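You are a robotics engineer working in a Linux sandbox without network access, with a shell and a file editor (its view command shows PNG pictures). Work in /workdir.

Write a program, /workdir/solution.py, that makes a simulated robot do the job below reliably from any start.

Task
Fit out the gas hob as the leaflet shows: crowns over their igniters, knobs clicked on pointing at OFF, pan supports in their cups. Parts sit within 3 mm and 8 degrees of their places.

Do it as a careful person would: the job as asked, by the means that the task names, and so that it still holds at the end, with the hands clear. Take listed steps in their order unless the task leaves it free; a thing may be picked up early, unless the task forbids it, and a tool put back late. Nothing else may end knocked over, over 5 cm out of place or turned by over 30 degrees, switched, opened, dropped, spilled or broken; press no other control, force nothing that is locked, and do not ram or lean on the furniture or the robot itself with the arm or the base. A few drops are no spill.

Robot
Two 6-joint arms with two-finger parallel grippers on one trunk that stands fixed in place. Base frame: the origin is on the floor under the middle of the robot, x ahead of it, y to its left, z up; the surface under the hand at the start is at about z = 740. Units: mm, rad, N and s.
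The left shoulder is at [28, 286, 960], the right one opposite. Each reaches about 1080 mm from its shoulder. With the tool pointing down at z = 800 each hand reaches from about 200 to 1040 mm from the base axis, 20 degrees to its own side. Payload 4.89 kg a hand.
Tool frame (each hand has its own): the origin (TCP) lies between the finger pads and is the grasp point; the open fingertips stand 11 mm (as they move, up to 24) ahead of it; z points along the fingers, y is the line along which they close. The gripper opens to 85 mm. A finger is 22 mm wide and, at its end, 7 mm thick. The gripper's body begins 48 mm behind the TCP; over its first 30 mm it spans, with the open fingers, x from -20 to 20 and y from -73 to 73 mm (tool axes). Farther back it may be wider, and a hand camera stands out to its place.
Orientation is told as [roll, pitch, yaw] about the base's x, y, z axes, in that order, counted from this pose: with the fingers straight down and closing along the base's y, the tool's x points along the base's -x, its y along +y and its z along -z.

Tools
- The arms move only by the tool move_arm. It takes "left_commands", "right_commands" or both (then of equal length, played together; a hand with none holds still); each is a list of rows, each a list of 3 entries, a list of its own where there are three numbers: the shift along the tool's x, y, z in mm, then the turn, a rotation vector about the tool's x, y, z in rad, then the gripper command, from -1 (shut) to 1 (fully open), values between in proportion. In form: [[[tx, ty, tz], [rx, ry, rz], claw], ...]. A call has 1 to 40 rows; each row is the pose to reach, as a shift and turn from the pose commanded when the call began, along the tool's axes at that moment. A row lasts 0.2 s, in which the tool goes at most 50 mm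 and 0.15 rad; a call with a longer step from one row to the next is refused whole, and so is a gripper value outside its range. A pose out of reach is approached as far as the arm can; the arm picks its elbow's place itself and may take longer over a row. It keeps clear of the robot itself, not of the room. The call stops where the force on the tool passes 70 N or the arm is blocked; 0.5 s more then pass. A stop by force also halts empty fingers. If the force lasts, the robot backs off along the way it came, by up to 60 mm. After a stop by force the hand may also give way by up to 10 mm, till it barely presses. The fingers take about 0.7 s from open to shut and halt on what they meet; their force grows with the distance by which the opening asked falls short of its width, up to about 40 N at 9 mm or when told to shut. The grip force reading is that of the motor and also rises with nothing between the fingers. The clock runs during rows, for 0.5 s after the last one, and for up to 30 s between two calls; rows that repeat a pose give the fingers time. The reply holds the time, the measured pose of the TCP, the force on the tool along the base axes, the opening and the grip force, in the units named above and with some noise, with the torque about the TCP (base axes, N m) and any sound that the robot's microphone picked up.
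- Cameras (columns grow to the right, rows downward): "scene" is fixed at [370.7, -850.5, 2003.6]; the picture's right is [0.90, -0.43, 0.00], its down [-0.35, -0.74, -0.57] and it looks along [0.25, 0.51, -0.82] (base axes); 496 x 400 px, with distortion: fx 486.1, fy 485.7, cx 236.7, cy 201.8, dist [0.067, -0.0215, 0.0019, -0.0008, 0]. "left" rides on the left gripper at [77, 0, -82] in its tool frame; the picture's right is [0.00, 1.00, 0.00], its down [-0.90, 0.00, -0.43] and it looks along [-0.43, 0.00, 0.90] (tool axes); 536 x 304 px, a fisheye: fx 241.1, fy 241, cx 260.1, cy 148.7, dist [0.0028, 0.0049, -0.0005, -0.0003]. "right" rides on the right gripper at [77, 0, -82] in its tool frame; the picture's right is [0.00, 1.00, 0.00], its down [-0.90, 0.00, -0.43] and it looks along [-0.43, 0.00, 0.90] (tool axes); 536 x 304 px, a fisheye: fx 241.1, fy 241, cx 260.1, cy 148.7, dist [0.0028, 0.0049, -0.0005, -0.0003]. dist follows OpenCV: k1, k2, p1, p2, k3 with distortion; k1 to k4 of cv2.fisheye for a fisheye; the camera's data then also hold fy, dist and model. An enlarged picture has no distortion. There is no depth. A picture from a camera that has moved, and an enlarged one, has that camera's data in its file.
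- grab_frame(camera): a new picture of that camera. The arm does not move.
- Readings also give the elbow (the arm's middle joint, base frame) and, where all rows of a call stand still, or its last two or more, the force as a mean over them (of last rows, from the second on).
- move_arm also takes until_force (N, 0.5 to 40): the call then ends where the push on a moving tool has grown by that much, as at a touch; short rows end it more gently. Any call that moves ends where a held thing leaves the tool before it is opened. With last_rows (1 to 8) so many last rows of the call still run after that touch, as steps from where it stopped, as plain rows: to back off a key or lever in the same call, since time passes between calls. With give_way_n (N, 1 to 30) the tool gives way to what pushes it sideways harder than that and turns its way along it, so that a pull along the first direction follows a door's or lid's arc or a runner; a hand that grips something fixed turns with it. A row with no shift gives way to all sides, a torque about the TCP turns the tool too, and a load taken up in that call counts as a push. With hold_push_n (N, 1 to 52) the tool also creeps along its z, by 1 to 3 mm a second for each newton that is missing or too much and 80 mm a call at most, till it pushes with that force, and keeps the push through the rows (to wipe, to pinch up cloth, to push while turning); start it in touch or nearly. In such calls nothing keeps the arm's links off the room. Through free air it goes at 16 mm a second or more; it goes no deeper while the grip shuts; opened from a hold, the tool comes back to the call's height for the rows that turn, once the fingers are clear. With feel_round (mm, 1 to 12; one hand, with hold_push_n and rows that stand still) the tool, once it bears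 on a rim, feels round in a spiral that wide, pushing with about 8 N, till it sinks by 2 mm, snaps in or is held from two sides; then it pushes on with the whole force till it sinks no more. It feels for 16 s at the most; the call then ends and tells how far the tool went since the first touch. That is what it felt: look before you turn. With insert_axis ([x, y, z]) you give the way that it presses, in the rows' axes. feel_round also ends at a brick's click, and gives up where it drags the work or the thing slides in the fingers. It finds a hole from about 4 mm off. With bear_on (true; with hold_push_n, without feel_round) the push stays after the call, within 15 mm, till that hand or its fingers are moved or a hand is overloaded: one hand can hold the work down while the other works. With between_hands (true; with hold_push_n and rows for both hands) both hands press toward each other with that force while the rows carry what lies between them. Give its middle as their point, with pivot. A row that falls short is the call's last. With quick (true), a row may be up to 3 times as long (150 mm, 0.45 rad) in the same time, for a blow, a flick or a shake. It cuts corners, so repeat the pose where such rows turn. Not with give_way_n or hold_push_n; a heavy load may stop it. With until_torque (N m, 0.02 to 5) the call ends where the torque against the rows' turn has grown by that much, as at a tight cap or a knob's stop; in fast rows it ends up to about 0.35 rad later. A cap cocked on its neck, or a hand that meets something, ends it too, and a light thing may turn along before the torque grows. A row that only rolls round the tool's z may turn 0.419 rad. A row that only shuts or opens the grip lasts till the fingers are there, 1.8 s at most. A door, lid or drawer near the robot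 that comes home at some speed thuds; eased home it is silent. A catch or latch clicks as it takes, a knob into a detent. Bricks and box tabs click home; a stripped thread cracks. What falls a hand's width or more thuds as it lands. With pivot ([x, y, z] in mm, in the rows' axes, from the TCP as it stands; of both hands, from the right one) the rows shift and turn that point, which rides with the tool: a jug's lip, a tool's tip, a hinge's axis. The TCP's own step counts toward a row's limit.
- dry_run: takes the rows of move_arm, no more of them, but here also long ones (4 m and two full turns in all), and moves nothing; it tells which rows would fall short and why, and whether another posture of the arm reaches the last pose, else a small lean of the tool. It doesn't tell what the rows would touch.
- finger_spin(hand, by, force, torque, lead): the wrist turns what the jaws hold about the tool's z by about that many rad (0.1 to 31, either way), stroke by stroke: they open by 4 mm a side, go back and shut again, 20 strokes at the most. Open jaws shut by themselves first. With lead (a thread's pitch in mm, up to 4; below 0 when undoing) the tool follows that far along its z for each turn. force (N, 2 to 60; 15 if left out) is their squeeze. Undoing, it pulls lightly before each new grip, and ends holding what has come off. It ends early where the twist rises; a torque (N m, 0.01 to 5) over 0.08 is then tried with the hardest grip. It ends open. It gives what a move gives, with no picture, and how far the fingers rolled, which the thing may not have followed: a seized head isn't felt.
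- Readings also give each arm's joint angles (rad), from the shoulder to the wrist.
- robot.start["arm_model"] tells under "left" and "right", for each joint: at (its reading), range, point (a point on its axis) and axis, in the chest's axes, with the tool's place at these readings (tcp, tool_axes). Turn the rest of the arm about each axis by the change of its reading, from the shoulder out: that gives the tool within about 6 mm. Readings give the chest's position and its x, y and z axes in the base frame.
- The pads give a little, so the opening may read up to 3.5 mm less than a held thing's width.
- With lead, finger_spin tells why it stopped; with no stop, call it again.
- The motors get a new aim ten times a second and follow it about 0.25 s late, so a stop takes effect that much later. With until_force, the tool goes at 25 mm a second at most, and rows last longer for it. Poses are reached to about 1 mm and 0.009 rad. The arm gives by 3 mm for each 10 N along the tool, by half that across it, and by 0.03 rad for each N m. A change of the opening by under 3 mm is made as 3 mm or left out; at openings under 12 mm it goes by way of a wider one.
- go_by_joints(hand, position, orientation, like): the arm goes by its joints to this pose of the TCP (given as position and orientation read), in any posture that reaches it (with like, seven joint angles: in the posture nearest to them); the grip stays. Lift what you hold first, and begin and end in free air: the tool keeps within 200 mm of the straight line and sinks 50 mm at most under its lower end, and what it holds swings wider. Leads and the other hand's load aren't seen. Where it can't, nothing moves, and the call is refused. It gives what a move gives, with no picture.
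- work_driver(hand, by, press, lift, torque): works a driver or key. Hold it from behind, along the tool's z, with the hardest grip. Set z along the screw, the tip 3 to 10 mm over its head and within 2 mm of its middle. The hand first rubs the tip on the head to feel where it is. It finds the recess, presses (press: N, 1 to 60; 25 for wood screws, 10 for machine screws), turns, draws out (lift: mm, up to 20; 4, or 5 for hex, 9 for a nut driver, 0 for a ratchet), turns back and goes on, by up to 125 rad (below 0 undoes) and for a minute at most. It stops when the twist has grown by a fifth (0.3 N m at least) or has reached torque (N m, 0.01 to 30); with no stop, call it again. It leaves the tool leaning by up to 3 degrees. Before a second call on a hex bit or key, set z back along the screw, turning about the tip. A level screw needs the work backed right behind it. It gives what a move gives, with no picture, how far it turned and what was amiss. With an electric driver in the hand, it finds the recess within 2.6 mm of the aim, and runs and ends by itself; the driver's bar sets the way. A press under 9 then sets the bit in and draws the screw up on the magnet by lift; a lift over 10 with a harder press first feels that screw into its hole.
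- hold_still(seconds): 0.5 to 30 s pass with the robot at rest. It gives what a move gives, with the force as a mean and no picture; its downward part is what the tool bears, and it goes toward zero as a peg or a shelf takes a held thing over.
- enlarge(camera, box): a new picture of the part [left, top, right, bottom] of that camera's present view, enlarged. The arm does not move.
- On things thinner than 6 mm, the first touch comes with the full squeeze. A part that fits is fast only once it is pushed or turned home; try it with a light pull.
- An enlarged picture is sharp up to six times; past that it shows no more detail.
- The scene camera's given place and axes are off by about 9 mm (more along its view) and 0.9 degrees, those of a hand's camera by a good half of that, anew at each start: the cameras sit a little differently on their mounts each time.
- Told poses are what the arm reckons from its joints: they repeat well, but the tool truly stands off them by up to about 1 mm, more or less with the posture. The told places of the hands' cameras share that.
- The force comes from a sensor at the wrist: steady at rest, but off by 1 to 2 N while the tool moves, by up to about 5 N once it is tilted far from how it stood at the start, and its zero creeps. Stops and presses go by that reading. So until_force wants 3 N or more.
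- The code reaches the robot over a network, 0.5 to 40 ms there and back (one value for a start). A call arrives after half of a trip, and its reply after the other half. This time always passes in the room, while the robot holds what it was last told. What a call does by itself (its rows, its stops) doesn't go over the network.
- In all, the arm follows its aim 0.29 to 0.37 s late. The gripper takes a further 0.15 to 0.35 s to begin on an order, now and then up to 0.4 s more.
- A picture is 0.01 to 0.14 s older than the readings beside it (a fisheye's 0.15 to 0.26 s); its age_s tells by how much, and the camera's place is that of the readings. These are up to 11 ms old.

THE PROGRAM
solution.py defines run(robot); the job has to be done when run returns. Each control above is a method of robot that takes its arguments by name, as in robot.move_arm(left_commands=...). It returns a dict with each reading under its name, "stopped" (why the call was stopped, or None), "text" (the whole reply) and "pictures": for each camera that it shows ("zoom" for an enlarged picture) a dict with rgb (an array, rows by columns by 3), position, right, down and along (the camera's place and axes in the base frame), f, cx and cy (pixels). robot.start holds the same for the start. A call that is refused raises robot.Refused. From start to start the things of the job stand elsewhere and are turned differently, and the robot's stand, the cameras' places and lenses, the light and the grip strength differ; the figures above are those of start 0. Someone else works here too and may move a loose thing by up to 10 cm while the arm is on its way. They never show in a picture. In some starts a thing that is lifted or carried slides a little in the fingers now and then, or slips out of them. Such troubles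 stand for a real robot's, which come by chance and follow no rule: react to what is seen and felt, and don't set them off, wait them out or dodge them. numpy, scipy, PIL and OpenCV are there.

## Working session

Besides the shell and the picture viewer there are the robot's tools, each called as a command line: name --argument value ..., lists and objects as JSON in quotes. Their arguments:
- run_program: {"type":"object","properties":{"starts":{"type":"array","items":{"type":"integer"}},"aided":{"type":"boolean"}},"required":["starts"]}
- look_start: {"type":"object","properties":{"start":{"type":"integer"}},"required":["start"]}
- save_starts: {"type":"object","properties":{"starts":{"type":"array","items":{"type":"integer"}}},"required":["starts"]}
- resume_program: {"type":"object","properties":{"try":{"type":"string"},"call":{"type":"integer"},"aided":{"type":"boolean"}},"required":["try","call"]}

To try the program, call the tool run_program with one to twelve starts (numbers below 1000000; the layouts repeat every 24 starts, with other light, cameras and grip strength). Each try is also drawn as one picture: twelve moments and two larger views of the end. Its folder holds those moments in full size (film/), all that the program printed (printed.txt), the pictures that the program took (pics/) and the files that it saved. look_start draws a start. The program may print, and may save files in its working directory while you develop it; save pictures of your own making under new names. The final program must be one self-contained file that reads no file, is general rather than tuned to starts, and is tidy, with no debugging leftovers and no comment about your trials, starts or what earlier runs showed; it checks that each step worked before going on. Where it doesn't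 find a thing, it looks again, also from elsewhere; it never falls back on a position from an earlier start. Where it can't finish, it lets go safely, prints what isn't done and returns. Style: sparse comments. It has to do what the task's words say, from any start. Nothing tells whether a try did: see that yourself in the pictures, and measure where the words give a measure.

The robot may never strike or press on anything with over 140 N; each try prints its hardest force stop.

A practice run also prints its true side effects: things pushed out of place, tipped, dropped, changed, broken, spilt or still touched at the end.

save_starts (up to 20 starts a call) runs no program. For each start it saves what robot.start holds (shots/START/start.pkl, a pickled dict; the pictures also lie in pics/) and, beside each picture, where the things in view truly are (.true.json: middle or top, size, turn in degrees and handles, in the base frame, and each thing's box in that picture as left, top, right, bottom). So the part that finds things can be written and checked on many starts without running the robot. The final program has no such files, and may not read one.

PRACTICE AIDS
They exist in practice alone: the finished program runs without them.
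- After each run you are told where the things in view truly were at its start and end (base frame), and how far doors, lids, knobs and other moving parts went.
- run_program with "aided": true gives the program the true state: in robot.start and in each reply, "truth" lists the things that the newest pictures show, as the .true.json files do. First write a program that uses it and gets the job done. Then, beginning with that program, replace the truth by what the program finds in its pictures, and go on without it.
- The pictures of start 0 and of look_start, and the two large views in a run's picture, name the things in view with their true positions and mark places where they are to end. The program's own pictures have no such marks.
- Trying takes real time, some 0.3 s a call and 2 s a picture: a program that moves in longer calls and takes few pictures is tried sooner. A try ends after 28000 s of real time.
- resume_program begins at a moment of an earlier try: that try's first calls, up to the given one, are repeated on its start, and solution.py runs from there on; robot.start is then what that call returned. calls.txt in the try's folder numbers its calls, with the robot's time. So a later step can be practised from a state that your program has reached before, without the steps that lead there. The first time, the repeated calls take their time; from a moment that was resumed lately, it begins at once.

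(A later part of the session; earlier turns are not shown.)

View /workdir/v/a.png

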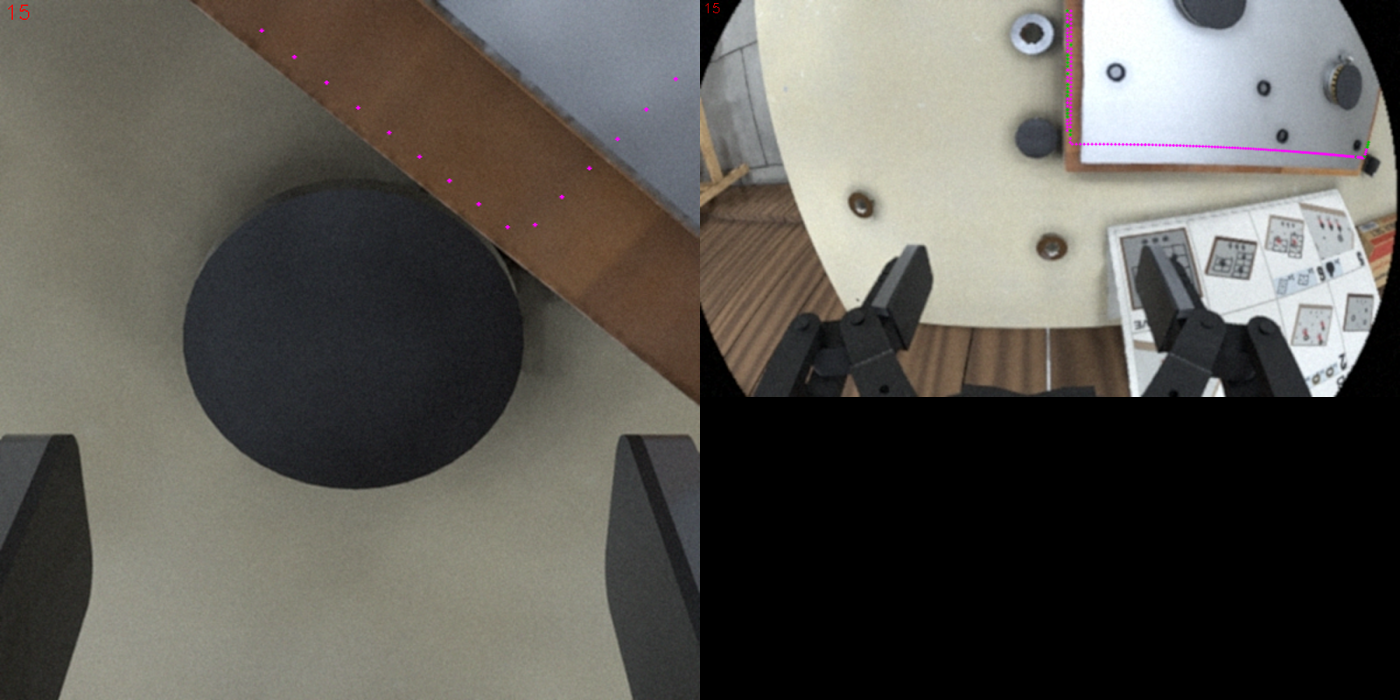

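```bash
cd /workdir; wc -l dev/p*.py; cat dev/build.sh; cat dev/p1_models.py
```

```text
  332 dev/p1_models.py
  403 dev/p2_vision.py
  162 dev/p3_arm.py
  167 dev/p4_plan.py
  419 dev/p5_job.py
   18 dev/p9_debug.py
   35 dev/plan_test.py
 1536 total
#!/bin/bash
cd /workdir
if [ "$1" = final ]; then cat dev/p[1-8]_*.py | grep -v '#D$' > solution.py; else cat dev/p[1-9]_*.py > solution.py; fi
python3 -m py_compile solution.py && wc -l solution.py
"""Fits out a gas hob in the leaflet's order: crowns, caps, bezels, knobs, pan supports.

Poses are 4x4 matrices in mm. A part's frame lies under its middle with z up; the hob's
frame lies in the middle of its plate with x pointing from the knobs to the burners.
"""
from contextlib import suppress
from functools import cached_property, lru_cache

import cv2
import numpy as np
from numpy.linalg import inv, norm
from scipy.spatial.transform import Rotation

PLATE_LEVEL, TABLE = 782.0, -42.4
BURNERS = {"large": (76.7, -108.1, 33.0), "medium": (136.5, 108.1, 27.0), "small": (-37.6, 108.1, 21.0)}
SPINDLES = [(-175.4, y) for y in (75.0, 0.0, -75.0)]
SUPPORTS = {"long": (49.4, 108.1, 166.7), "square": (76.8, -108.1, 86.1)}
SUPPORT_SIDE = 86.1
CUPS = [(x + a * half, y + b * SUPPORT_SIDE) for x, y, half in SUPPORTS.values() for a in (-1, 1) for b in (-1, 1)]

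HOVER = 38.0
PLAIN, DARK, MARK = range(3)
FELL_SHORT = "it fell short"

DOWN = np.diag([-1.0, 1.0, -1.0, 1.0])
CAMERA = np.array([[0, -0.9032, -0.4293, 77], [1, 0, 0, 0], [0, -0.4293, 0.9032, -82], [0, 0, 0, 1]])


# ---------------------------------------------------------------- geometry

def frame(shift=(0, 0, 0), turn=(0, 0, 0)):
    pose = np.eye(4)
    pose[:3, :3] = Rotation.from_rotvec(turn).as_matrix()
    pose[:3, 3] = shift
    return pose


def spin(angle):
    return frame(turn=(0, 0, angle))


def raised(pose, height):
    return frame((0, 0, height)) @ pose


def apply(pose, points):
    return np.asarray(points, float) @ pose[:3, :3].T + pose[:3, 3]


def turn_of(pose):
    return Rotation.from_matrix(pose[:3, :3]).as_rotvec()


def yaw_of(pose):
    return np.arctan2(pose[1, 0], pose[0, 0])


def tilt_of(pose):
    return np.arccos(np.clip(pose[2, 2], -1, 1))


def blend(a, b, share):
    step = inv(a) @ b
    return a @ frame(step[:3, 3] * share, turn_of(step) * share)


def gap(a, b):
    return norm(a[:3, 3] - b[:3, 3]), norm(turn_of(inv(a) @ b))


def unit(vectors):
    return vectors / (norm(vectors, axis=-1, keepdims=True) + 1e-9)


class Shape:
    """Upright tubes and boxes, and points along the edges that a picture shows of them.

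    A DARK edge counts only where it is the outline, and is darker on its inner side; a MARK is brighter on its left.
    """

    def __init__(self):
        self.tubes, self.boxes, self.pins = [], [], []
        self.points, self.tangents, self.looks = np.zeros((0, 3)), np.zeros((0, 3)), np.zeros(0, int)

    def add_edge(self, points, tangents, look):
        self.points = np.vstack([self.points, points])
        self.tangents = np.vstack([self.tangents, tangents])
        self.looks = np.r_[self.looks, [look] * len(points)]

    def circle(self, x, y, z, r, look=PLAIN, count=None):
        a = np.linspace(0, 2 * np.pi, count or int(16 + 1.6 * r), endpoint=False) + 0.03
        self.add_edge(np.c_[x + r * np.cos(a), y + r * np.sin(a), z + 0 * a], np.c_[-np.sin(a), np.cos(a), 0 * a], look)

    def line(self, start, end, look=PLAIN, pitch=2.0):
        along = np.subtract(end, start, dtype=float)
        count = max(2, int(norm(along) / pitch))
        self.add_edge(start + (np.arange(count)[:, None] + 0.5) / count * along, np.tile(unit(along), (count, 1)), look)

    def tube(self, x, y, inner, outer, low, high):
        self.tubes.append((x, y, inner, outer, low, high))

    def box(self, a, b):
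        self.boxes.append((np.minimum(a, b), np.maximum(a, b)))

    def drum(self, x, y, r, low, high, look, inner=0):
        self.tube(x, y, inner, r, low, high)
        self.circle(x, y, low, r, look)
        self.circle(x, y, high, r, look)

    def pin(self, x, y, r, low, high, look):
        self.tube(x, y, 0, r, low, high)
        self.pins.append((x, y, r, low + 2, high - 1, look))

    def bar(self, a, b, pitch):
        self.box(a, b)
        for z in (a[2], b[2]):
            corners = [(a[0], a[1], z), (b[0], a[1], z), (b[0], b[1], z), (a[0], b[1], z)]
            for k in range(4):
                self.line(corners[k - 1], corners[k], DARK, pitch)

    def edges(self, eye):
        points, tangents, looks = [self.points], [self.tangents], [self.looks]
        for x, y, r, low, high, look in self.pins:
            bearing = np.arctan2(eye[1] - y, eye[0] - x)
            spread = np.arccos(min(1, r / np.hypot(eye[0] - x, eye[1] - y)))
            for a in (bearing - spread, bearing + spread):
                points.append(np.linspace((x + r * np.cos(a), y + r * np.sin(a), low),
                                          (x + r * np.cos(a), y + r * np.sin(a), high), 8))
                tangents.append(np.tile((0.0, 0.0, 1.0), (8, 1)))
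                looks.append(np.full(8, look))
        return np.vstack(points), np.vstack(tangents), np.concatenate(looks)

    def hides(self, points, eye, slack=0.25):
        """Tells for each point whether a solid lies between it and the eye."""
        way = eye - points
        way[np.abs(way) < 1e-9] = 1e-9
        hidden = np.zeros(len(points), bool)
        for low, high in self.boxes:
            a, b = (low + slack - points) / way, (high - slack - points) / way
            hidden |= np.minimum(np.maximum(a, b).min(1), 1) > np.maximum(np.minimum(a, b).max(1), 0)
        flat = (way[:, :2] ** 2).sum(1)
        for x, y, inner, outer, low, high in self.tubes:
            offset = points[:, :2] - (x, y)
            middle = -(offset * way[:, :2]).sum(1) / flat
            miss = ((offset + middle[:, None] * way[:, :2]) ** 2).sum(1)
            a, b = (low + slack / 3 - points[:, 2]) / way[:, 2], (high - slack / 3 - points[:, 2]) / way[:, 2]
            enter, leave = np.maximum(np.minimum(a, b), 0), np.minimum(np.maximum(a, b), 1)
            chords = []
            for r in (outer - slack, inner and inner + slack):
                half = np.sqrt(np.maximum(r * r - miss, 0) / flat)
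                chords.append(np.maximum(np.minimum(leave, middle + half) - np.maximum(enter, middle - half), 0))
            hidden |= chords[0] - chords[1] > 1e-9
        return hidden

    def distance(self, points):
        """The least distance of the points from the solids."""
        least = np.inf
        for low, high in self.boxes:
            least = min(least, (np.maximum(np.maximum(low - points, points - high), 0) ** 2).sum(1).min())
        for x, y, _, outer, low, high in self.tubes:
            beside = np.maximum(np.hypot(points[:, 0] - x, points[:, 1] - y) - outer, 0)
            least = min(least, (beside ** 2 + np.maximum(np.maximum(low - points[:, 2], points[:, 2] - high), 0) ** 2).min())
        return np.sqrt(least)

    @cached_property
    def bounds(self):
        return self.skin.min(0), self.skin.max(0)

    @cached_property
    def skin(self):
        """Points spread over the solids' surfaces."""
        points = []
        for low, high in self.boxes:
            pitch = np.clip((high - low).min() / 2.5, 7, 18)
            grid = np.stack(np.meshgrid(*[np.linspace(a, b, int((b - a) / pitch) + 2) for a, b in zip(low, high)]), -1)
            points.append(grid[((grid == low) | (grid == high)).any(-1)])
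        for x, y, _, r, low, high in self.tubes:
            a, z = (v.ravel() for v in np.meshgrid(np.arange(16) * np.pi / 8, np.linspace(low, high, int((high - low) / 20) + 2)))
            points.append(np.c_[x + r * np.cos(a), y + r * np.sin(a), z])
        return np.vstack(points)


# ---------------------------------------------------------------- models

def hob_shape(with_seats):
    shape = Shape()
    for x, y in CUPS:
        shape.tube(x, y, 5.35, 8.95, 0, 3.0)
        shape.tube(x, y, 6.9, 8.95, 0, 4.75)
        for z, r in ((0, 8.95), (4.75, 8.95), (0, 5.35), (3.0, 5.35)):
            shape.circle(x, y, z, r, DARK)
    for x, y in SPINDLES:
        shape.drum(x, y, 8.95, 0, 6.2, DARK)
        shape.tube(x, y, 0, 7.4, 0, 7.8)
        shape.drum(x + 27, y, 2.2, -0.2, 0, DARK)
        if with_seats:
            shape.pin(x, y, 3, 8, 23, PLAIN)
            shape.circle(x, y, 24, 2)
        else:
            shape.tube(x, y, 0, 3.6, 0, 24)
    for x, y, r in BURNERS.values() if with_seats else ():
        shape.drum(x, y, r + 0.85, 0, 8, PLAIN, r - 3.6)
        shape.tube(x, y, r - 5.1, r + 0.85, 0, 6.5)
        for z, inner in ((8, r - 3.6), (6.5, r - 5.1), (0, r - 5.1)):
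            shape.circle(x, y, z, inner)
        shape.pin(x - r - 7.5, y, 2.7, 0, 19.5, PLAIN)
        shape.circle(x - r - 7.5, y, 23.1, 1)
    return shape


def crown_shape(r):
    shape = Shape()
    shape.tube(0, 0, r - 10.1, r - 5.5, 0, 7)
    shape.tube(0, 0, r - 10.1, r - 0.1, 7, 13)
    shape.tube(0, 0, r - 9.7, r - 0.4, 13, 20)
    shape.circle(0, 0, 20, r - 0.45, count=90)
    for z, radius in ((0, r - 10.1), (7, r - 0.1), (13, r - 10.1)):
        shape.circle(0, 0, z, radius)
    shape.drum(-r - 7.5, 0, 6.7, 7, 12, PLAIN, 3.6)
    shape.circle(-r - 7.5, 0, 12, 3.6)
    return shape


def cap_shape(r):
    shape = Shape()
    shape.tube(0, 0, 0, r - 12.5, 0, 8)
    shape.drum(0, 0, r + 0.1, 8, 11.8, DARK)
    return shape


def bezel_shape():
    shape = Shape()
    shape.tube(0, 0, 9.4, 21, 1, 7)
    shape.drum(0, 0, 21, 0, 8, PLAIN, 10.4)
    for z, r in ((8, 10.4), (7, 9.4), (1, 9.4)):
        shape.circle(0, 0, z, r)
    return shape


def knob_shape():
    shape = Shape()
    shape.tube(0, 0, 0, 18, 0, 11.8)
    shape.circle(0, 0, 0, 18)
    shape.circle(0, 0, 11.8, 18, DARK)
    shape.bar((-17, -5.7, 11), (17, 5.7, 26), 2)
    shape.bar((-16.2, -4.7, 11), (16.2, 4.7, 27.8), 2)
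    mark = [(4.9, -1.3, 28.1), (15.1, -1.3, 28.1), (15.1, 1.3, 28.1), (4.9, 1.3, 28.1)]
    for k in range(4):
        shape.line(mark[k - 1], mark[k], MARK, 0.8)
    return shape


def support_shape(half, burners):
    shape, side = Shape(), SUPPORT_SIDE
    for s in (-1, 1):
        shape.bar((s * half - 3.7, -side - 3.7, 31.3), (s * half + 3.7, side + 3.7, 39), 6)
        shape.bar((-half - 3.7, s * side - 3.7, 31.3), (half + 3.7, s * side + 3.7, 39), 6)
        shape.bar((s * (burners[-1] + 26.1), -3, 37), (s * (half + 2.8), 3, 46.7), 6)
        for x in burners:
            shape.bar((x - 3, s * 26.1, 37), (x + 3, s * (side + 2.8), 46.7), 6)
        for x in (-half, half):
            shape.pin(x, s * side, 4.35, 0, 31.3, DARK)
    if len(burners) > 1:
        shape.bar((-3.4, -side, 31.4), (3.4, side, 39), 6)
        shape.bar((burners[0] + 26.1, -3, 37), (burners[1] - 26.1, 3, 46.7), 6)
    return shape


def leaflet_shape():
    shape = Shape()
    shape.box((0, -205, 0), (190, 205, 2))
    shape.line((0, -205, 1), (0, 205, 1), pitch=14)
    for y in (-205, 205):
        shape.line((0, y, 2), (190, y, 2), pitch=10)
        shape.line((0, y, 2), (144, y, 252), pitch=10)
    for z in range(0, 252, 12):
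        shape.box((0.57 * (z + 12), -205, z), (0.57 * (z + 12) + 8, 205, z + 12))
    return shape


def carton_shape():
    shape = Shape()
    shape.box((0, -115, 0), (150, 115, 76))
    for z in (0, 76):
        shape.line((0, -115, z), (0, 115, z), pitch=8)
    for y in (-115, 115):
        shape.line((0, y, 76), (150, y, 76), pitch=8)
    return shape


def fingertip(opening):
    """How far the fingertips stand ahead of the TCP."""
    return 11.5 + 57.15 * (np.sqrt(1 - (opening / 114.3 - 0.095) ** 2) - 0.761)


@lru_cache(maxsize=None)
def gripper_shape(opening):
    shape, tip, pad = Shape(), fingertip(opening), opening / 2
    for s in (-1, 1):
        shape.box((-11.5, s * (pad - 0.5), tip - 38), (11.5, s * (pad + 7.5), tip))
        shape.box((-11.5, s * (pad + 5), tip - 55), (11.5, s * (pad + 17), tip - 12))
        shape.box((-20, s * (pad + 1), tip - 60), (20, s * (pad + 30), tip - 39))
        shape.box((-20, s * min(pad + 1, 12), -85), (20, s * (62 + pad / 4), tip - 56))
    shape.box((-38, -40, -150), (38, 40, -62))
    return shape


def solid_box(a, b):
    shape = Shape()
    shape.box(a, b)
    return shape


class Kind:
    """A kind of part; turns tells how many ways round it fits (0: any), usual the share of its edges that shows."""

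    def __init__(self, family, size, shape, radius, turns):
        self.family, self.name = family, f"{size} {family}".strip()
        self.shape, self.radius, self.turns = shape, radius, turns
        self.usual = 0.68 if family == "crown" else 0.88


HOB_MARKS, HOB = hob_shape(False), hob_shape(True)
HOB_BODY = solid_box((-234, -235, TABLE), (234, 235, -1))
CAMERA_BODY = solid_box((35, -22, -125), (100, 22, -72))
LEAFLET, CARTON = leaflet_shape(), carton_shape()
CROWNS = {size: Kind("crown", size, crown_shape(r), r, 1) for size, (_, _, r) in BURNERS.items()}
CAPS = {size: Kind("cap", size, cap_shape(r + 2), r + 2, 0) for size, (_, _, r) in BURNERS.items()}
BEZEL, KNOB = Kind("bezel", "", bezel_shape(), 21, 0), Kind("knob", "", knob_shape(), 18, 1)
LONG = Kind("support", "long", support_shape(SUPPORTS["long"][2], (-87, 87)), 193, 2)
SQUARE = Kind("support", "square", support_shape(SUPPORTS["square"][2], (0,)), 128, 4)
ROUND_KINDS = [*CROWNS.values(), *CAPS.values(), BEZEL, KNOB]
```

```bash
cd /workdir; cat dev/p2_vision.py
```

```text
# ---------------------------------------------------------------- pictures

class View:
    """A picture of a hand camera; lens holds that camera's place on its mount and its scale error."""

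    def __init__(self, picture, lens, opening):
        self.picture, self.lens, self.gripper = picture, lens, gripper_shape(round(opening))
        self.opening = opening  #D
        self.told = frame(picture["position"])
        self.told[:3, :3] = Rotation.from_matrix(np.c_[picture["right"], picture["down"], picture["along"]]).as_matrix()
        self.tool = self.told @ inv(CAMERA)
        self.image = np.sqrt(np.asarray(picture["rgb"], np.float32) + 4)
        self.gradient, self.fields = gradients(self.image, 1.0), {}

    @property
    def pose(self):
        return self.told @ frame(self.lens[:3], self.lens[3:6])

    def project(self, points):
        return project(self.picture, points, 1 + self.lens[6])

    def clear(self, points, margin=5):
        """Tells which points (camera frame) lie in the picture and clear of the fingers."""
        height, width = self.image.shape[:2]
        u, v = self.project(points).T
        seen = (u > margin) & (u < width - 1 - margin) & (v > margin) & (v < height - 1 - margin)
        seen &= unit(points)[:, 2] > 0.5
        mount = inv(self.tool) @ self.pose
        seen[seen] = ~self.gripper.hides(apply(mount, points[seen]), mount[:3, 3])
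        return seen

    def edges(self, shape, pose, others=()):
        """The visible edge points of a shape and their tangents, with their pixels, normals and signs of contrast."""
        local = inv(self.pose) @ pose
        eye = inv(local)[:3, 3]
        points, tangents, looks = shape.edges(eye)
        keep = np.flatnonzero(self.clear(apply(local, points)))
        keep = keep[~shape.hides(points[keep], eye)]
        for other, place in others:
            into = inv(place) @ pose
            keep = keep[~other.hides(apply(into, points[keep]), apply(into, eye), -0.3)]
        points, tangents, dark, marked = points[keep], tangents[keep], looks[keep] == DARK, looks[keep] == MARK
        across = np.cross(unit(points - eye), tangents)
        keep = norm(across, axis=1) > 0.3
        across = 0.4 * unit(across)
        pixels = self.project(apply(local, points))
        along = unit(self.project(apply(local, points + 0.2 * tangents)) - pixels)
        normals, signs = np.c_[-along[:, 1], along[:, 0]], -1.0 * marked
        if dark.any():
            ahead, behind = (shape.hides(eye + 1.5 * (points + s * across - eye), eye, 0) for s in (1, -1))
            keep &= ~dark | (ahead != behind)
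            side = np.sign(((self.project(apply(local, points + across)) - pixels) * normals).sum(1))
            signs += dark * side * np.where(ahead, -1, 1)
        return points[keep], tangents[keep], pixels[keep], normals[keep], signs[keep]

    def nearest_edges(self, pixels, normals, signs, reach):
        """Searches along each normal; gives the offset of the best edge and its strength."""
        steps = np.arange(-np.ceil(reach) - 1, np.ceil(reach) + 1.1, 0.5)
        u, v = ((pixels[:, k, None] + steps * normals[:, k, None]).astype(np.float32) for k in (0, 1))
        gu, gv = (cv2.remap(g, u, v, cv2.INTER_CUBIC) for g in self.gradient)
        nu, nv = normals[:, 0, None, None], normals[:, 1, None, None]
        across = gu * nu + gv * nv
        size = norm(across, axis=2) * (across.sum(2) * signs[:, None] >= 0)
        inner = size[:, 1:-1]
        peaks = (inner >= size[:, :-2]) & (inner > size[:, 2:]) & (inner > 1.5 * norm(gu * nv - gv * nu, axis=2)[:, 1:-1])
        score = peaks * np.minimum(inner, 1 + 0.2 * inner) * np.exp(-(steps[1:-1] / reach) ** 2)
        best, rows = score.argmax(1) + 1, np.arange(len(pixels))
        before, peak, after = size[rows, best - 1], size[rows, best], size[rows, best + 1]
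        offsets = steps[best] + np.clip(0.25 * (before - after) / np.minimum(before - 2 * peak + after, -1e-6), -0.5, 0.5)
        return offsets, peak * (score.max(1) > 0)

    def field(self, step):
        if step not in self.fields:
            small = cv2.resize(self.image, None, fx=1 / step, fy=1 / step, interpolation=cv2.INTER_AREA)
            self.fields[step] = edge_field(*gradients(small, 1.0), 0.5)
        return self.fields[step]

    def colours(self, points):
        pixels = self.project(apply(inv(self.pose), points)).astype(np.float32)
        return cv2.remap(self.image, pixels[None], None, cv2.INTER_LINEAR, borderMode=cv2.BORDER_REPLICATE)[0]

    def best_shift(self, pixels, normals, signs, span):
        """The shift in pixels, within the span, that lays edge points best on the picture's edges, and its score."""
        step = int(np.clip(span / 12, 1, 4))
        cells = int(min(span / step, 60)) + 1
        field = cv2.copyMakeBorder(self.field(step), *[cells + 1] * 4, cv2.BORDER_CONSTANT)
        nu, nv = normals.T
        weights = np.c_[nu * nu - nv * nv, 2 * nu * nv, signs * nu, signs * nv] / (1 + np.abs(signs))[:, None]
        places = np.rint((pixels + 0.5) / step + 0.5).astype(int)
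        score = sum(field[v:v + 2 * cells + 1, u:u + 2 * cells + 1] @ w for (u, v), w in zip(places, weights.astype(np.float32)))
        _, best, _, at = cv2.minMaxLoc(score)
        return (np.array(at) - cells) * step, best / len(pixels)

    def pixels_per_mm(self, pose, points):
        return self.picture["f"] / np.median(norm(apply(pose, points) - self.pose[:3, 3], axis=1))


def project(picture, points, scale=1.0):
    x, y, z = np.atleast_2d(points).T
    if picture.get("model") == "fisheye":
        r = np.hypot(x, y) + 1e-9
        angle = np.arctan2(r, z)
        gain = angle * np.polyval(np.r_[picture["dist"][::-1], 1], angle ** 2) / r
    else:
        gain = 1 / np.maximum(z, 1)
    return np.c_[picture["cx"] + scale * picture["f"] * gain * x,
                 picture["cy"] + scale * picture.get("fy", picture["f"]) * gain * y]


def gradients(image, blur):
    smooth = cv2.GaussianBlur(image, (0, 0), blur)
    return cv2.Sobel(smooth, cv2.CV_32F, 1, 0) / 8, cv2.Sobel(smooth, cv2.CV_32F, 0, 1) / 8


def edge_field(gu, gv, faint):
    """Per pixel: the edge's doubled direction, then the direction towards the brighter side."""
    power = (gu * gu + gv * gv).sum(2) + faint ** 2
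    root = np.sqrt(3 * power)
    return np.dstack([(gu * gu - gv * gv).sum(2) / power, 2 * (gu * gv).sum(2) / power, gu.sum(2) / root, gv.sum(2) / root])


def adjust(views, shape, place, spread, reaches, others=()):
    """Finds the values x, within their spread, at which the shape at place(x, view number) meets the pictures' edges."""
    spread = np.asarray(spread, float)
    x = np.zeros(len(spread))
    for reach in reaches:
        found = []
        for k, view in enumerate(views):
            pose = place(x, k)
            points, _, pixels, normals, signs = view.edges(shape, pose, others)
            if len(points) >= 8:
                span = max(reach * view.pixels_per_mm(pose, points), 1.5)
                if reach > 3:
                    shift, score = view.best_shift(pixels, normals, signs, span)
                    offsets, strength = normals @ shift, np.full(len(points), score)
                else:
                    offsets, strength = view.nearest_edges(pixels, normals, signs, span)
                good = strength > 0.12
                found.append((k, points[good], (pixels + offsets[:, None] * normals)[good], normals[good],
                              np.sqrt(np.minimum(strength[good] / 0.6, 1))))
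        if sum(len(item[1]) for item in found) < 8:
            break

        def misses(values):
            parts = []
            for k, points, targets, normals, weights in found:
                pose = place(values, k)
                pixels = views[k].project(apply(inv(views[k].pose) @ pose, points))
                parts.append(weights * ((pixels - targets) * normals).sum(1))
            return np.concatenate(parts)

        miss = misses(x)
        slopes = np.stack([(misses(x + step) - miss) / 1e-3 for step in np.diag(spread * 1e-3)], 1)
        for _ in range(4):
            weights = 0.25 / (1 + (miss / max(0.5, 1.5 * np.median(np.abs(miss)))) ** 2)
            x = x - spread * np.linalg.solve(slopes.T @ (slopes * weights[:, None]) + np.eye(len(x)),
                                             slopes.T @ (weights * miss) + x / spread)
            miss = misses(x)
    place(x, 0)
    return x


def agreement(views, shape, pose, others=()):
    """The share of the shape's visible edges that the pictures show."""
    hits = []
    for view in views:
        points, _, pixels, normals, signs = view.edges(shape, pose, others)
        if len(points):
            near = max(1.0, 0.35 * view.pixels_per_mm(pose, points))
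            offsets, strength = view.nearest_edges(pixels, normals, signs, 1.5 * near)
            hits.extend((np.abs(offsets) < near) * np.clip(strength / 0.15 - 0.7, 0, 1))
    return float(np.mean(hits)) if len(hits) >= 20 else 0.0


def plan_view(view, plane, xs, ys):
    """The picture as seen from above on a plane's grid (rows along y), and where it is valid."""
    local = inv(view.pose) @ plane

    def grid(step):
        x, y = np.meshgrid(xs[::step], ys[::step])
        return apply(local, np.c_[x.ravel(), y.ravel(), np.zeros(x.size)]), x.shape

    points, size = grid(1)
    pixels = view.project(points).astype(np.float32).reshape(*size, 2)
    coarse, small = grid(4)
    valid = cv2.erode(view.clear(coarse, 2).reshape(small).astype(np.uint8), np.ones((3, 3), np.uint8))
    return cv2.remap(view.image, pixels, None, cv2.INTER_LINEAR), cv2.resize(valid, size[::-1], interpolation=cv2.INTER_NEAREST)


def peaks_of(score, apart, least, count):
    tops = (score >= cv2.dilate(score, np.ones((2 * apart + 1,) * 2, np.uint8))) & (score > least)
    rows, columns = np.nonzero(tops)
    order = np.argsort(-score[rows, columns])[:count]
    return rows[order], columns[order]


def spot_hob(view, level):
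    """Matches the dark cups and spindle bosses; gives the hob's rough pose and how many of them agree."""
    xs, ys = (view.pose[k, 3] + np.arange(-500, 600, 2.0) for k in (0, 1))
    image, valid = plan_view(view, frame((0, 0, level)), xs, ys)
    grey = cv2.GaussianBlur(image.mean(2), (0, 0), 1)
    around = cv2.morphologyEx(grey, cv2.MORPH_CLOSE, cv2.getStructuringElement(cv2.MORPH_ELLIPSE, (19, 19)))
    dark = cv2.GaussianBlur(1 - grey / np.maximum(around, 1), (0, 0), 3)
    ring = np.zeros((25, 25), np.uint8)
    cv2.circle(ring, (12, 12), 11, 1)
    rows, columns = peaks_of((dark - cv2.dilate(dark, ring)) * valid, 6, 0.04, 30)
    spots = xs[columns] + 1j * ys[rows]
    marks = np.array(CUPS + SPINDLES) @ (1, 1j)
    best = None, 0
    for a, b in zip(*np.triu_indices(len(marks), 1)):
        turns = (spots[None, :] - spots[:, None]) / (marks[b] - marks[a])
        for i, j in zip(*np.nonzero(np.abs(np.abs(turns) - 1) < 0.07)):
            apart = np.abs((spots[i] + (marks - marks[a]) * turns[i, j])[:, None] - spots)
            near = apart.min(1) < 8
            if near.sum() > best[1]:
                mine, theirs = marks[near], spots[apart.argmin(1)[near]]
                angle = np.angle(((theirs - theirs.mean()) * np.conj(mine - mine.mean())).sum())
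                middle = theirs.mean() - mine.mean() * np.exp(1j * angle)
                best = frame((middle.real, middle.imag, level), (0, 0, angle)), near.sum()
    return best


def calibrate(views, hob):
    """Fits the camera's place on its mount, and the hob's pose, to pairs of pictures from several sides."""
    lens = views[0].lens
    stands = (len(views) + 1) // 2

    def place(x, k):
        lens[:] = x[:7]
        return frame(x[11:].reshape(-1, 3)[k // 2]) @ hob @ frame(x[7:10], (0, 0, x[10]))

    x = adjust(views, HOB_MARKS, place, [4, 4, 7] + [0.006] * 3 + [0.005, 15, 15, 10, 0.03] + [0.06] * 3 * stands,
               (28, 12, 6, 3, 1.5, 0.8, 0.5, 0.5))
    return hob @ frame(x[7:10], (0, 0, x[10])), [agreement([view], HOB_MARKS, place(x, k)) for k, view in enumerate(views)]


def ground_grid(view, level, pitch):
    """Grid lines round the place that the camera looks at, and the cells that it sees steeply enough."""
    eye = view.pose[:3, 3]
    reach = 1.15 * (eye[2] - level)
    xs, ys = (np.arange(eye[k] - reach, eye[k] + reach, pitch) for k in (0, 1))
    return xs, ys, np.hypot(*np.meshgrid(xs - eye[0], ys - eye[1])) < reach


def round_spots(view, level):
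    """Places on a level where the picture shows something round: x, y, radius and score."""
    pitch = 1.5
    xs, ys, steep = ground_grid(view, level, pitch)
    image, valid = plan_view(view, frame((0, 0, level)), xs, ys)
    field = edge_field(*gradients(image, 1.0), 0.5) * valid[..., None]
    x, y = np.meshgrid(*[np.arange(-27, 28) * pitch] * 2)
    radii, scores = np.arange(17, 37, 2.0), []
    for r in radii:
        ring = np.exp(-((np.hypot(x, y) - r) / pitch) ** 2) * np.exp(2j * np.arctan2(y, x))
        ring /= np.abs(ring).sum()
        scores.append(cv2.filter2D(field[..., 0], -1, ring.real) + cv2.filter2D(field[..., 1], -1, ring.imag))
    score, size = np.max(scores, 0) * valid * steep, radii[np.argmax(scores, 0)]
    return [(xs[j], ys[i], size[i, j], score[i, j]) for i, j in zip(*peaks_of(score, 16, 0.3, 30))]


def scan(views, shape, poses, cell, seen_at=None, others=()):
    """Scores many poses of a shape at once, to within cell mm, by the edges visible at one pose, or else by all."""
    score, count = np.zeros(len(poses)), 1
    for view in views:
        points, tangents, signs = shape.points, shape.tangents, 0
        if seen_at is not None:
            points, tangents, _, _, signs = view.edges(shape, seen_at, others)
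        if len(points) == 0:
            continue
        step = int(np.clip(round(cell * view.pixels_per_mm(poses[len(poses) // 2], points)), 1, 5))
        local = inv(view.pose) @ np.array(poses)
        pixels, ahead = (view.project((p @ local[:, :3, :3].transpose(0, 2, 1) + local[:, None, :3, 3]).reshape(-1, 3))
                         for p in (points, points + 0.2 * tangents))
        nv, nu = (unit(ahead - pixels) * (1, -1)).reshape(len(poses), -1, 2).transpose(2, 0, 1)
        places = ((pixels + 0.5) / step - 0.5).astype(np.float32).reshape(len(poses), -1, 2)
        field = cv2.remap(view.field(step), places, None, cv2.INTER_LINEAR).transpose(2, 0, 1)
        match = field[0] * (nu * nu - nv * nv) + field[1] * 2 * nu * nv + signs * (field[2] * nu + field[3] * nv)
        score, count = score + np.maximum(match / (1 + np.abs(signs)), -0.1).sum(1), count + len(points)
    return score / count


def settle(views, shape, pose, spread, reaches, others=()):
    """Fits a pose; spread holds how far it may be off along and about its own axes."""
    def place(x, _):
        return pose @ frame(x[:3], x[3:])

    return place(adjust(views, shape, place, np.maximum(spread, 1e-4), reaches, others), 0)


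def find_near(views, shape, pose, extent):
    """Searches a range of x, y and yaw round a pose for a large standing thing."""
    for step in (2, 1):
        pitch = np.array([2, 2, 0.01]) * step ** 2
        xs, ys, yaws = (np.arange(-e, e + p / 2, p) for e, p in zip(extent, pitch))
        turns = [spin(yaw) for yaw in yaws]
        poses = [shifted @ turn for shifted in [pose @ frame((x, y, 0)) for x in xs for y in ys] for turn in turns]
        scores = scan(views, shape, poses, 2 * step)
        pose, extent = poses[scores.argmax()], 1.5 * pitch
    return pose, scores.max()


def find_support(views, kind, level, hidden=()):
    """Matches a support's dark bars on a level; hidden lists shapes and poses that are not to be taken for it."""
    pitch, plane = 3.0, frame((0, 0, level + 39))
    eyes = np.array([view.pose[:2, 3] for view in views])
    xs, ys = (np.arange(eyes[:, k].min() - 420, eyes[:, k].max() + 420, pitch) for k in (0, 1))
    dark, count = np.zeros((2, len(ys), len(xs)), np.float32)
    for view in views:
        image, valid = plan_view(view, plane, xs, ys)
        valid = valid * (np.hypot(*np.meshgrid(xs - view.pose[0, 3], ys - view.pose[1, 3])) < 1.3 * (view.pose[2, 3] - level))
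        grey = image.mean(2)
        around = cv2.morphologyEx(grey, cv2.MORPH_CLOSE, cv2.getStructuringElement(cv2.MORPH_ELLIPSE, (7, 7)))
        dark += valid * np.clip((1 - grey / np.maximum(around, 1)) / 0.3, 0, 1)
        count += valid
    dark /= np.maximum(count, 1)

    def draw(canvas, shape, pose, origin, value, width):
        for low, high in shape.boxes:
            ends = (low + high) / 2 + np.outer((-0.5, 0.5), (high - low) * (high - low == (high - low).max()))
            a, b = np.rint(16 * (apply(pose, ends)[:, :2] - origin) / pitch).astype(int).tolist()
            cv2.line(canvas, a, b, value, width, shift=4)

    for shape, pose in hidden:
        draw(dark, shape, pose, (xs[0], ys[0]), 0, 6)
    dark = cv2.GaussianBlur(cv2.dilate(dark, np.ones((2, 2), np.uint8)), (0, 0), 0.8)
    best = 0, None
    for yaw in np.arange(0, 2 * np.pi / kind.turns, 0.04):
        bars = np.zeros((141, 141), np.float32)
        draw(bars, kind.shape, spin(yaw), (-70 * pitch,) * 2, 1, 1)
        _, score, _, (j, i) = cv2.minMaxLoc(cv2.filter2D(dark, -1, bars / bars.sum(), borderType=cv2.BORDER_CONSTANT))
        if score > best[0]:
            best = score, frame((xs[j], ys[i], level), (0, 0, yaw))
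    return best


def locate(view, kind, guess, reach, others=()):
    """Finds a round part that stands upright near a guess, however it is turned."""
    def rough(pose):
        points, _, pixels, normals, signs = view.edges(kind.shape, pose, others)
        if len(points) < 20:
            return 0
        return view.best_shift(pixels, normals, signs, reach * view.pixels_per_mm(pose, points))[1]

    starts = [guess]
    if kind is KNOB:
        starts = sorted((guess @ spin(yaw) for yaw in np.arange(0, 2 * np.pi, 0.15)), key=rough)[-4:]
    poses = [settle([view], kind.shape, start, (reach, reach, 0, 0, 0, 0.1 * (kind is KNOB)), (reach, 2.5, 1.2, 0.6), others)
             for start in starts]
    pose = max(poses, key=lambda p: agreement([view], kind.shape, p, others))
    if kind.family == "crown":
        pose = turn_to_eye([view], kind, pose, np.pi)
    return settle([view], kind.shape, pose, (1, 1, 0, 0, 0, 0.05 * kind.turns), (1.2, 0.6, 0.5), others)


def turn_to_eye(views, kind, pose, reach):
    eye = Shape()
    for r in (3.6, 6.7):
        eye.circle(-kind.radius - 7.5, 0, 12, r)
    poses = [pose @ spin(yaw) for yaw in np.arange(-reach, reach, 0.012)]
    return poses[np.argmax(scan(views, eye, poses, 0.2) + scan(views, eye, poses, 0.6))]


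def likeness(view, kind, pose, others=()):
    """How well a picture bears out a round part at a pose, by its edges and its colour."""
    share = agreement([view], kind.shape, pose, others)
    a = np.arange(24) * np.pi / 12
    height, r = {"crown": (20, kind.radius - 4.5), "cap": (13, kind.radius - 8), "bezel": (8, 15), "knob": (12, 13)}[kind.family]
    top, middle, ground = (np.median(view.colours(apply(pose, np.c_[radius * np.cos(a), radius * np.sin(a), z + 0 * a])), 0)
                           for radius, z in ((r, height), (3, height), (kind.radius + 22, 0)))
    brass, dark = top[2] / top[0] < 0.68, max(top.mean(), middle.mean()) < 0.8 * ground.mean()
    fits = {"crown": brass, "cap": dark, "knob": dark, "bezel": True}[kind.family]
    return share * (1 if fits else 0.6)


def identify(view, guess, reach):
    """The likeness, kind and pose of the round part that an enlarged picture shows best near a guess."""
    poses = {kind: locate(view, kind, guess, reach) for kind in ROUND_KINDS}
    return max(((likeness(view, kind, pose), kind, pose) for kind, pose in poses.items()), key=lambda item: item[0])


def find_held(views, kind, grip):
    """Finds a part between the pads, where it may have slid and pitched; gives its pose in the tool's frame."""
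    pads = views[0].tool @ frame((0, 0, 12))
    local = inv(pads) @ views[0].tool @ grip
    pitch = 1.6 / min(kind.radius, 110)
    turns = [frame(turn=(0, angle, 0)) @ local for angle in np.arange(-7, 8) * pitch]
    shifts = [pads @ frame((x, 0, z)) for x in np.arange(-7, 8) * 1.6 for z in np.arange(-6, 7) * 1.6]
    poses = [shift @ turn for shift in shifts for turn in turns]
    scores = scan(views, kind.shape, poses, 0.7, pads @ local)
    fits = []
    for start in [pads @ local] + [poses[k] for k in np.argsort(-scores)[:16:5]]:
        def place(x, _):
            return pads @ frame(x[:3], x[3:6]) @ inv(pads) @ start @ spin(x[6])

        spread = (1.5, 0.7, 1.5, 0.008, pitch, 0.008, 0.04 if kind.family == "crown" else 1e-4)
        pose = place(adjust(views, kind.shape, place, spread, (2, 1.2, 0.7, 0.5)), 0)
        fits.append((agreement(views, kind.shape, pose) + 0.04 * (not fits), pose))
    share, pose = max(fits, key=lambda fit: fit[0])
    if kind.family == "crown":
        pose = settle(views, kind.shape, turn_to_eye(views, kind, pose, 0.25), (0, 0, 0, 0, 0, 0.03), (0.7, 0.5))
    return inv(views[0].tool) @ pose, share
```

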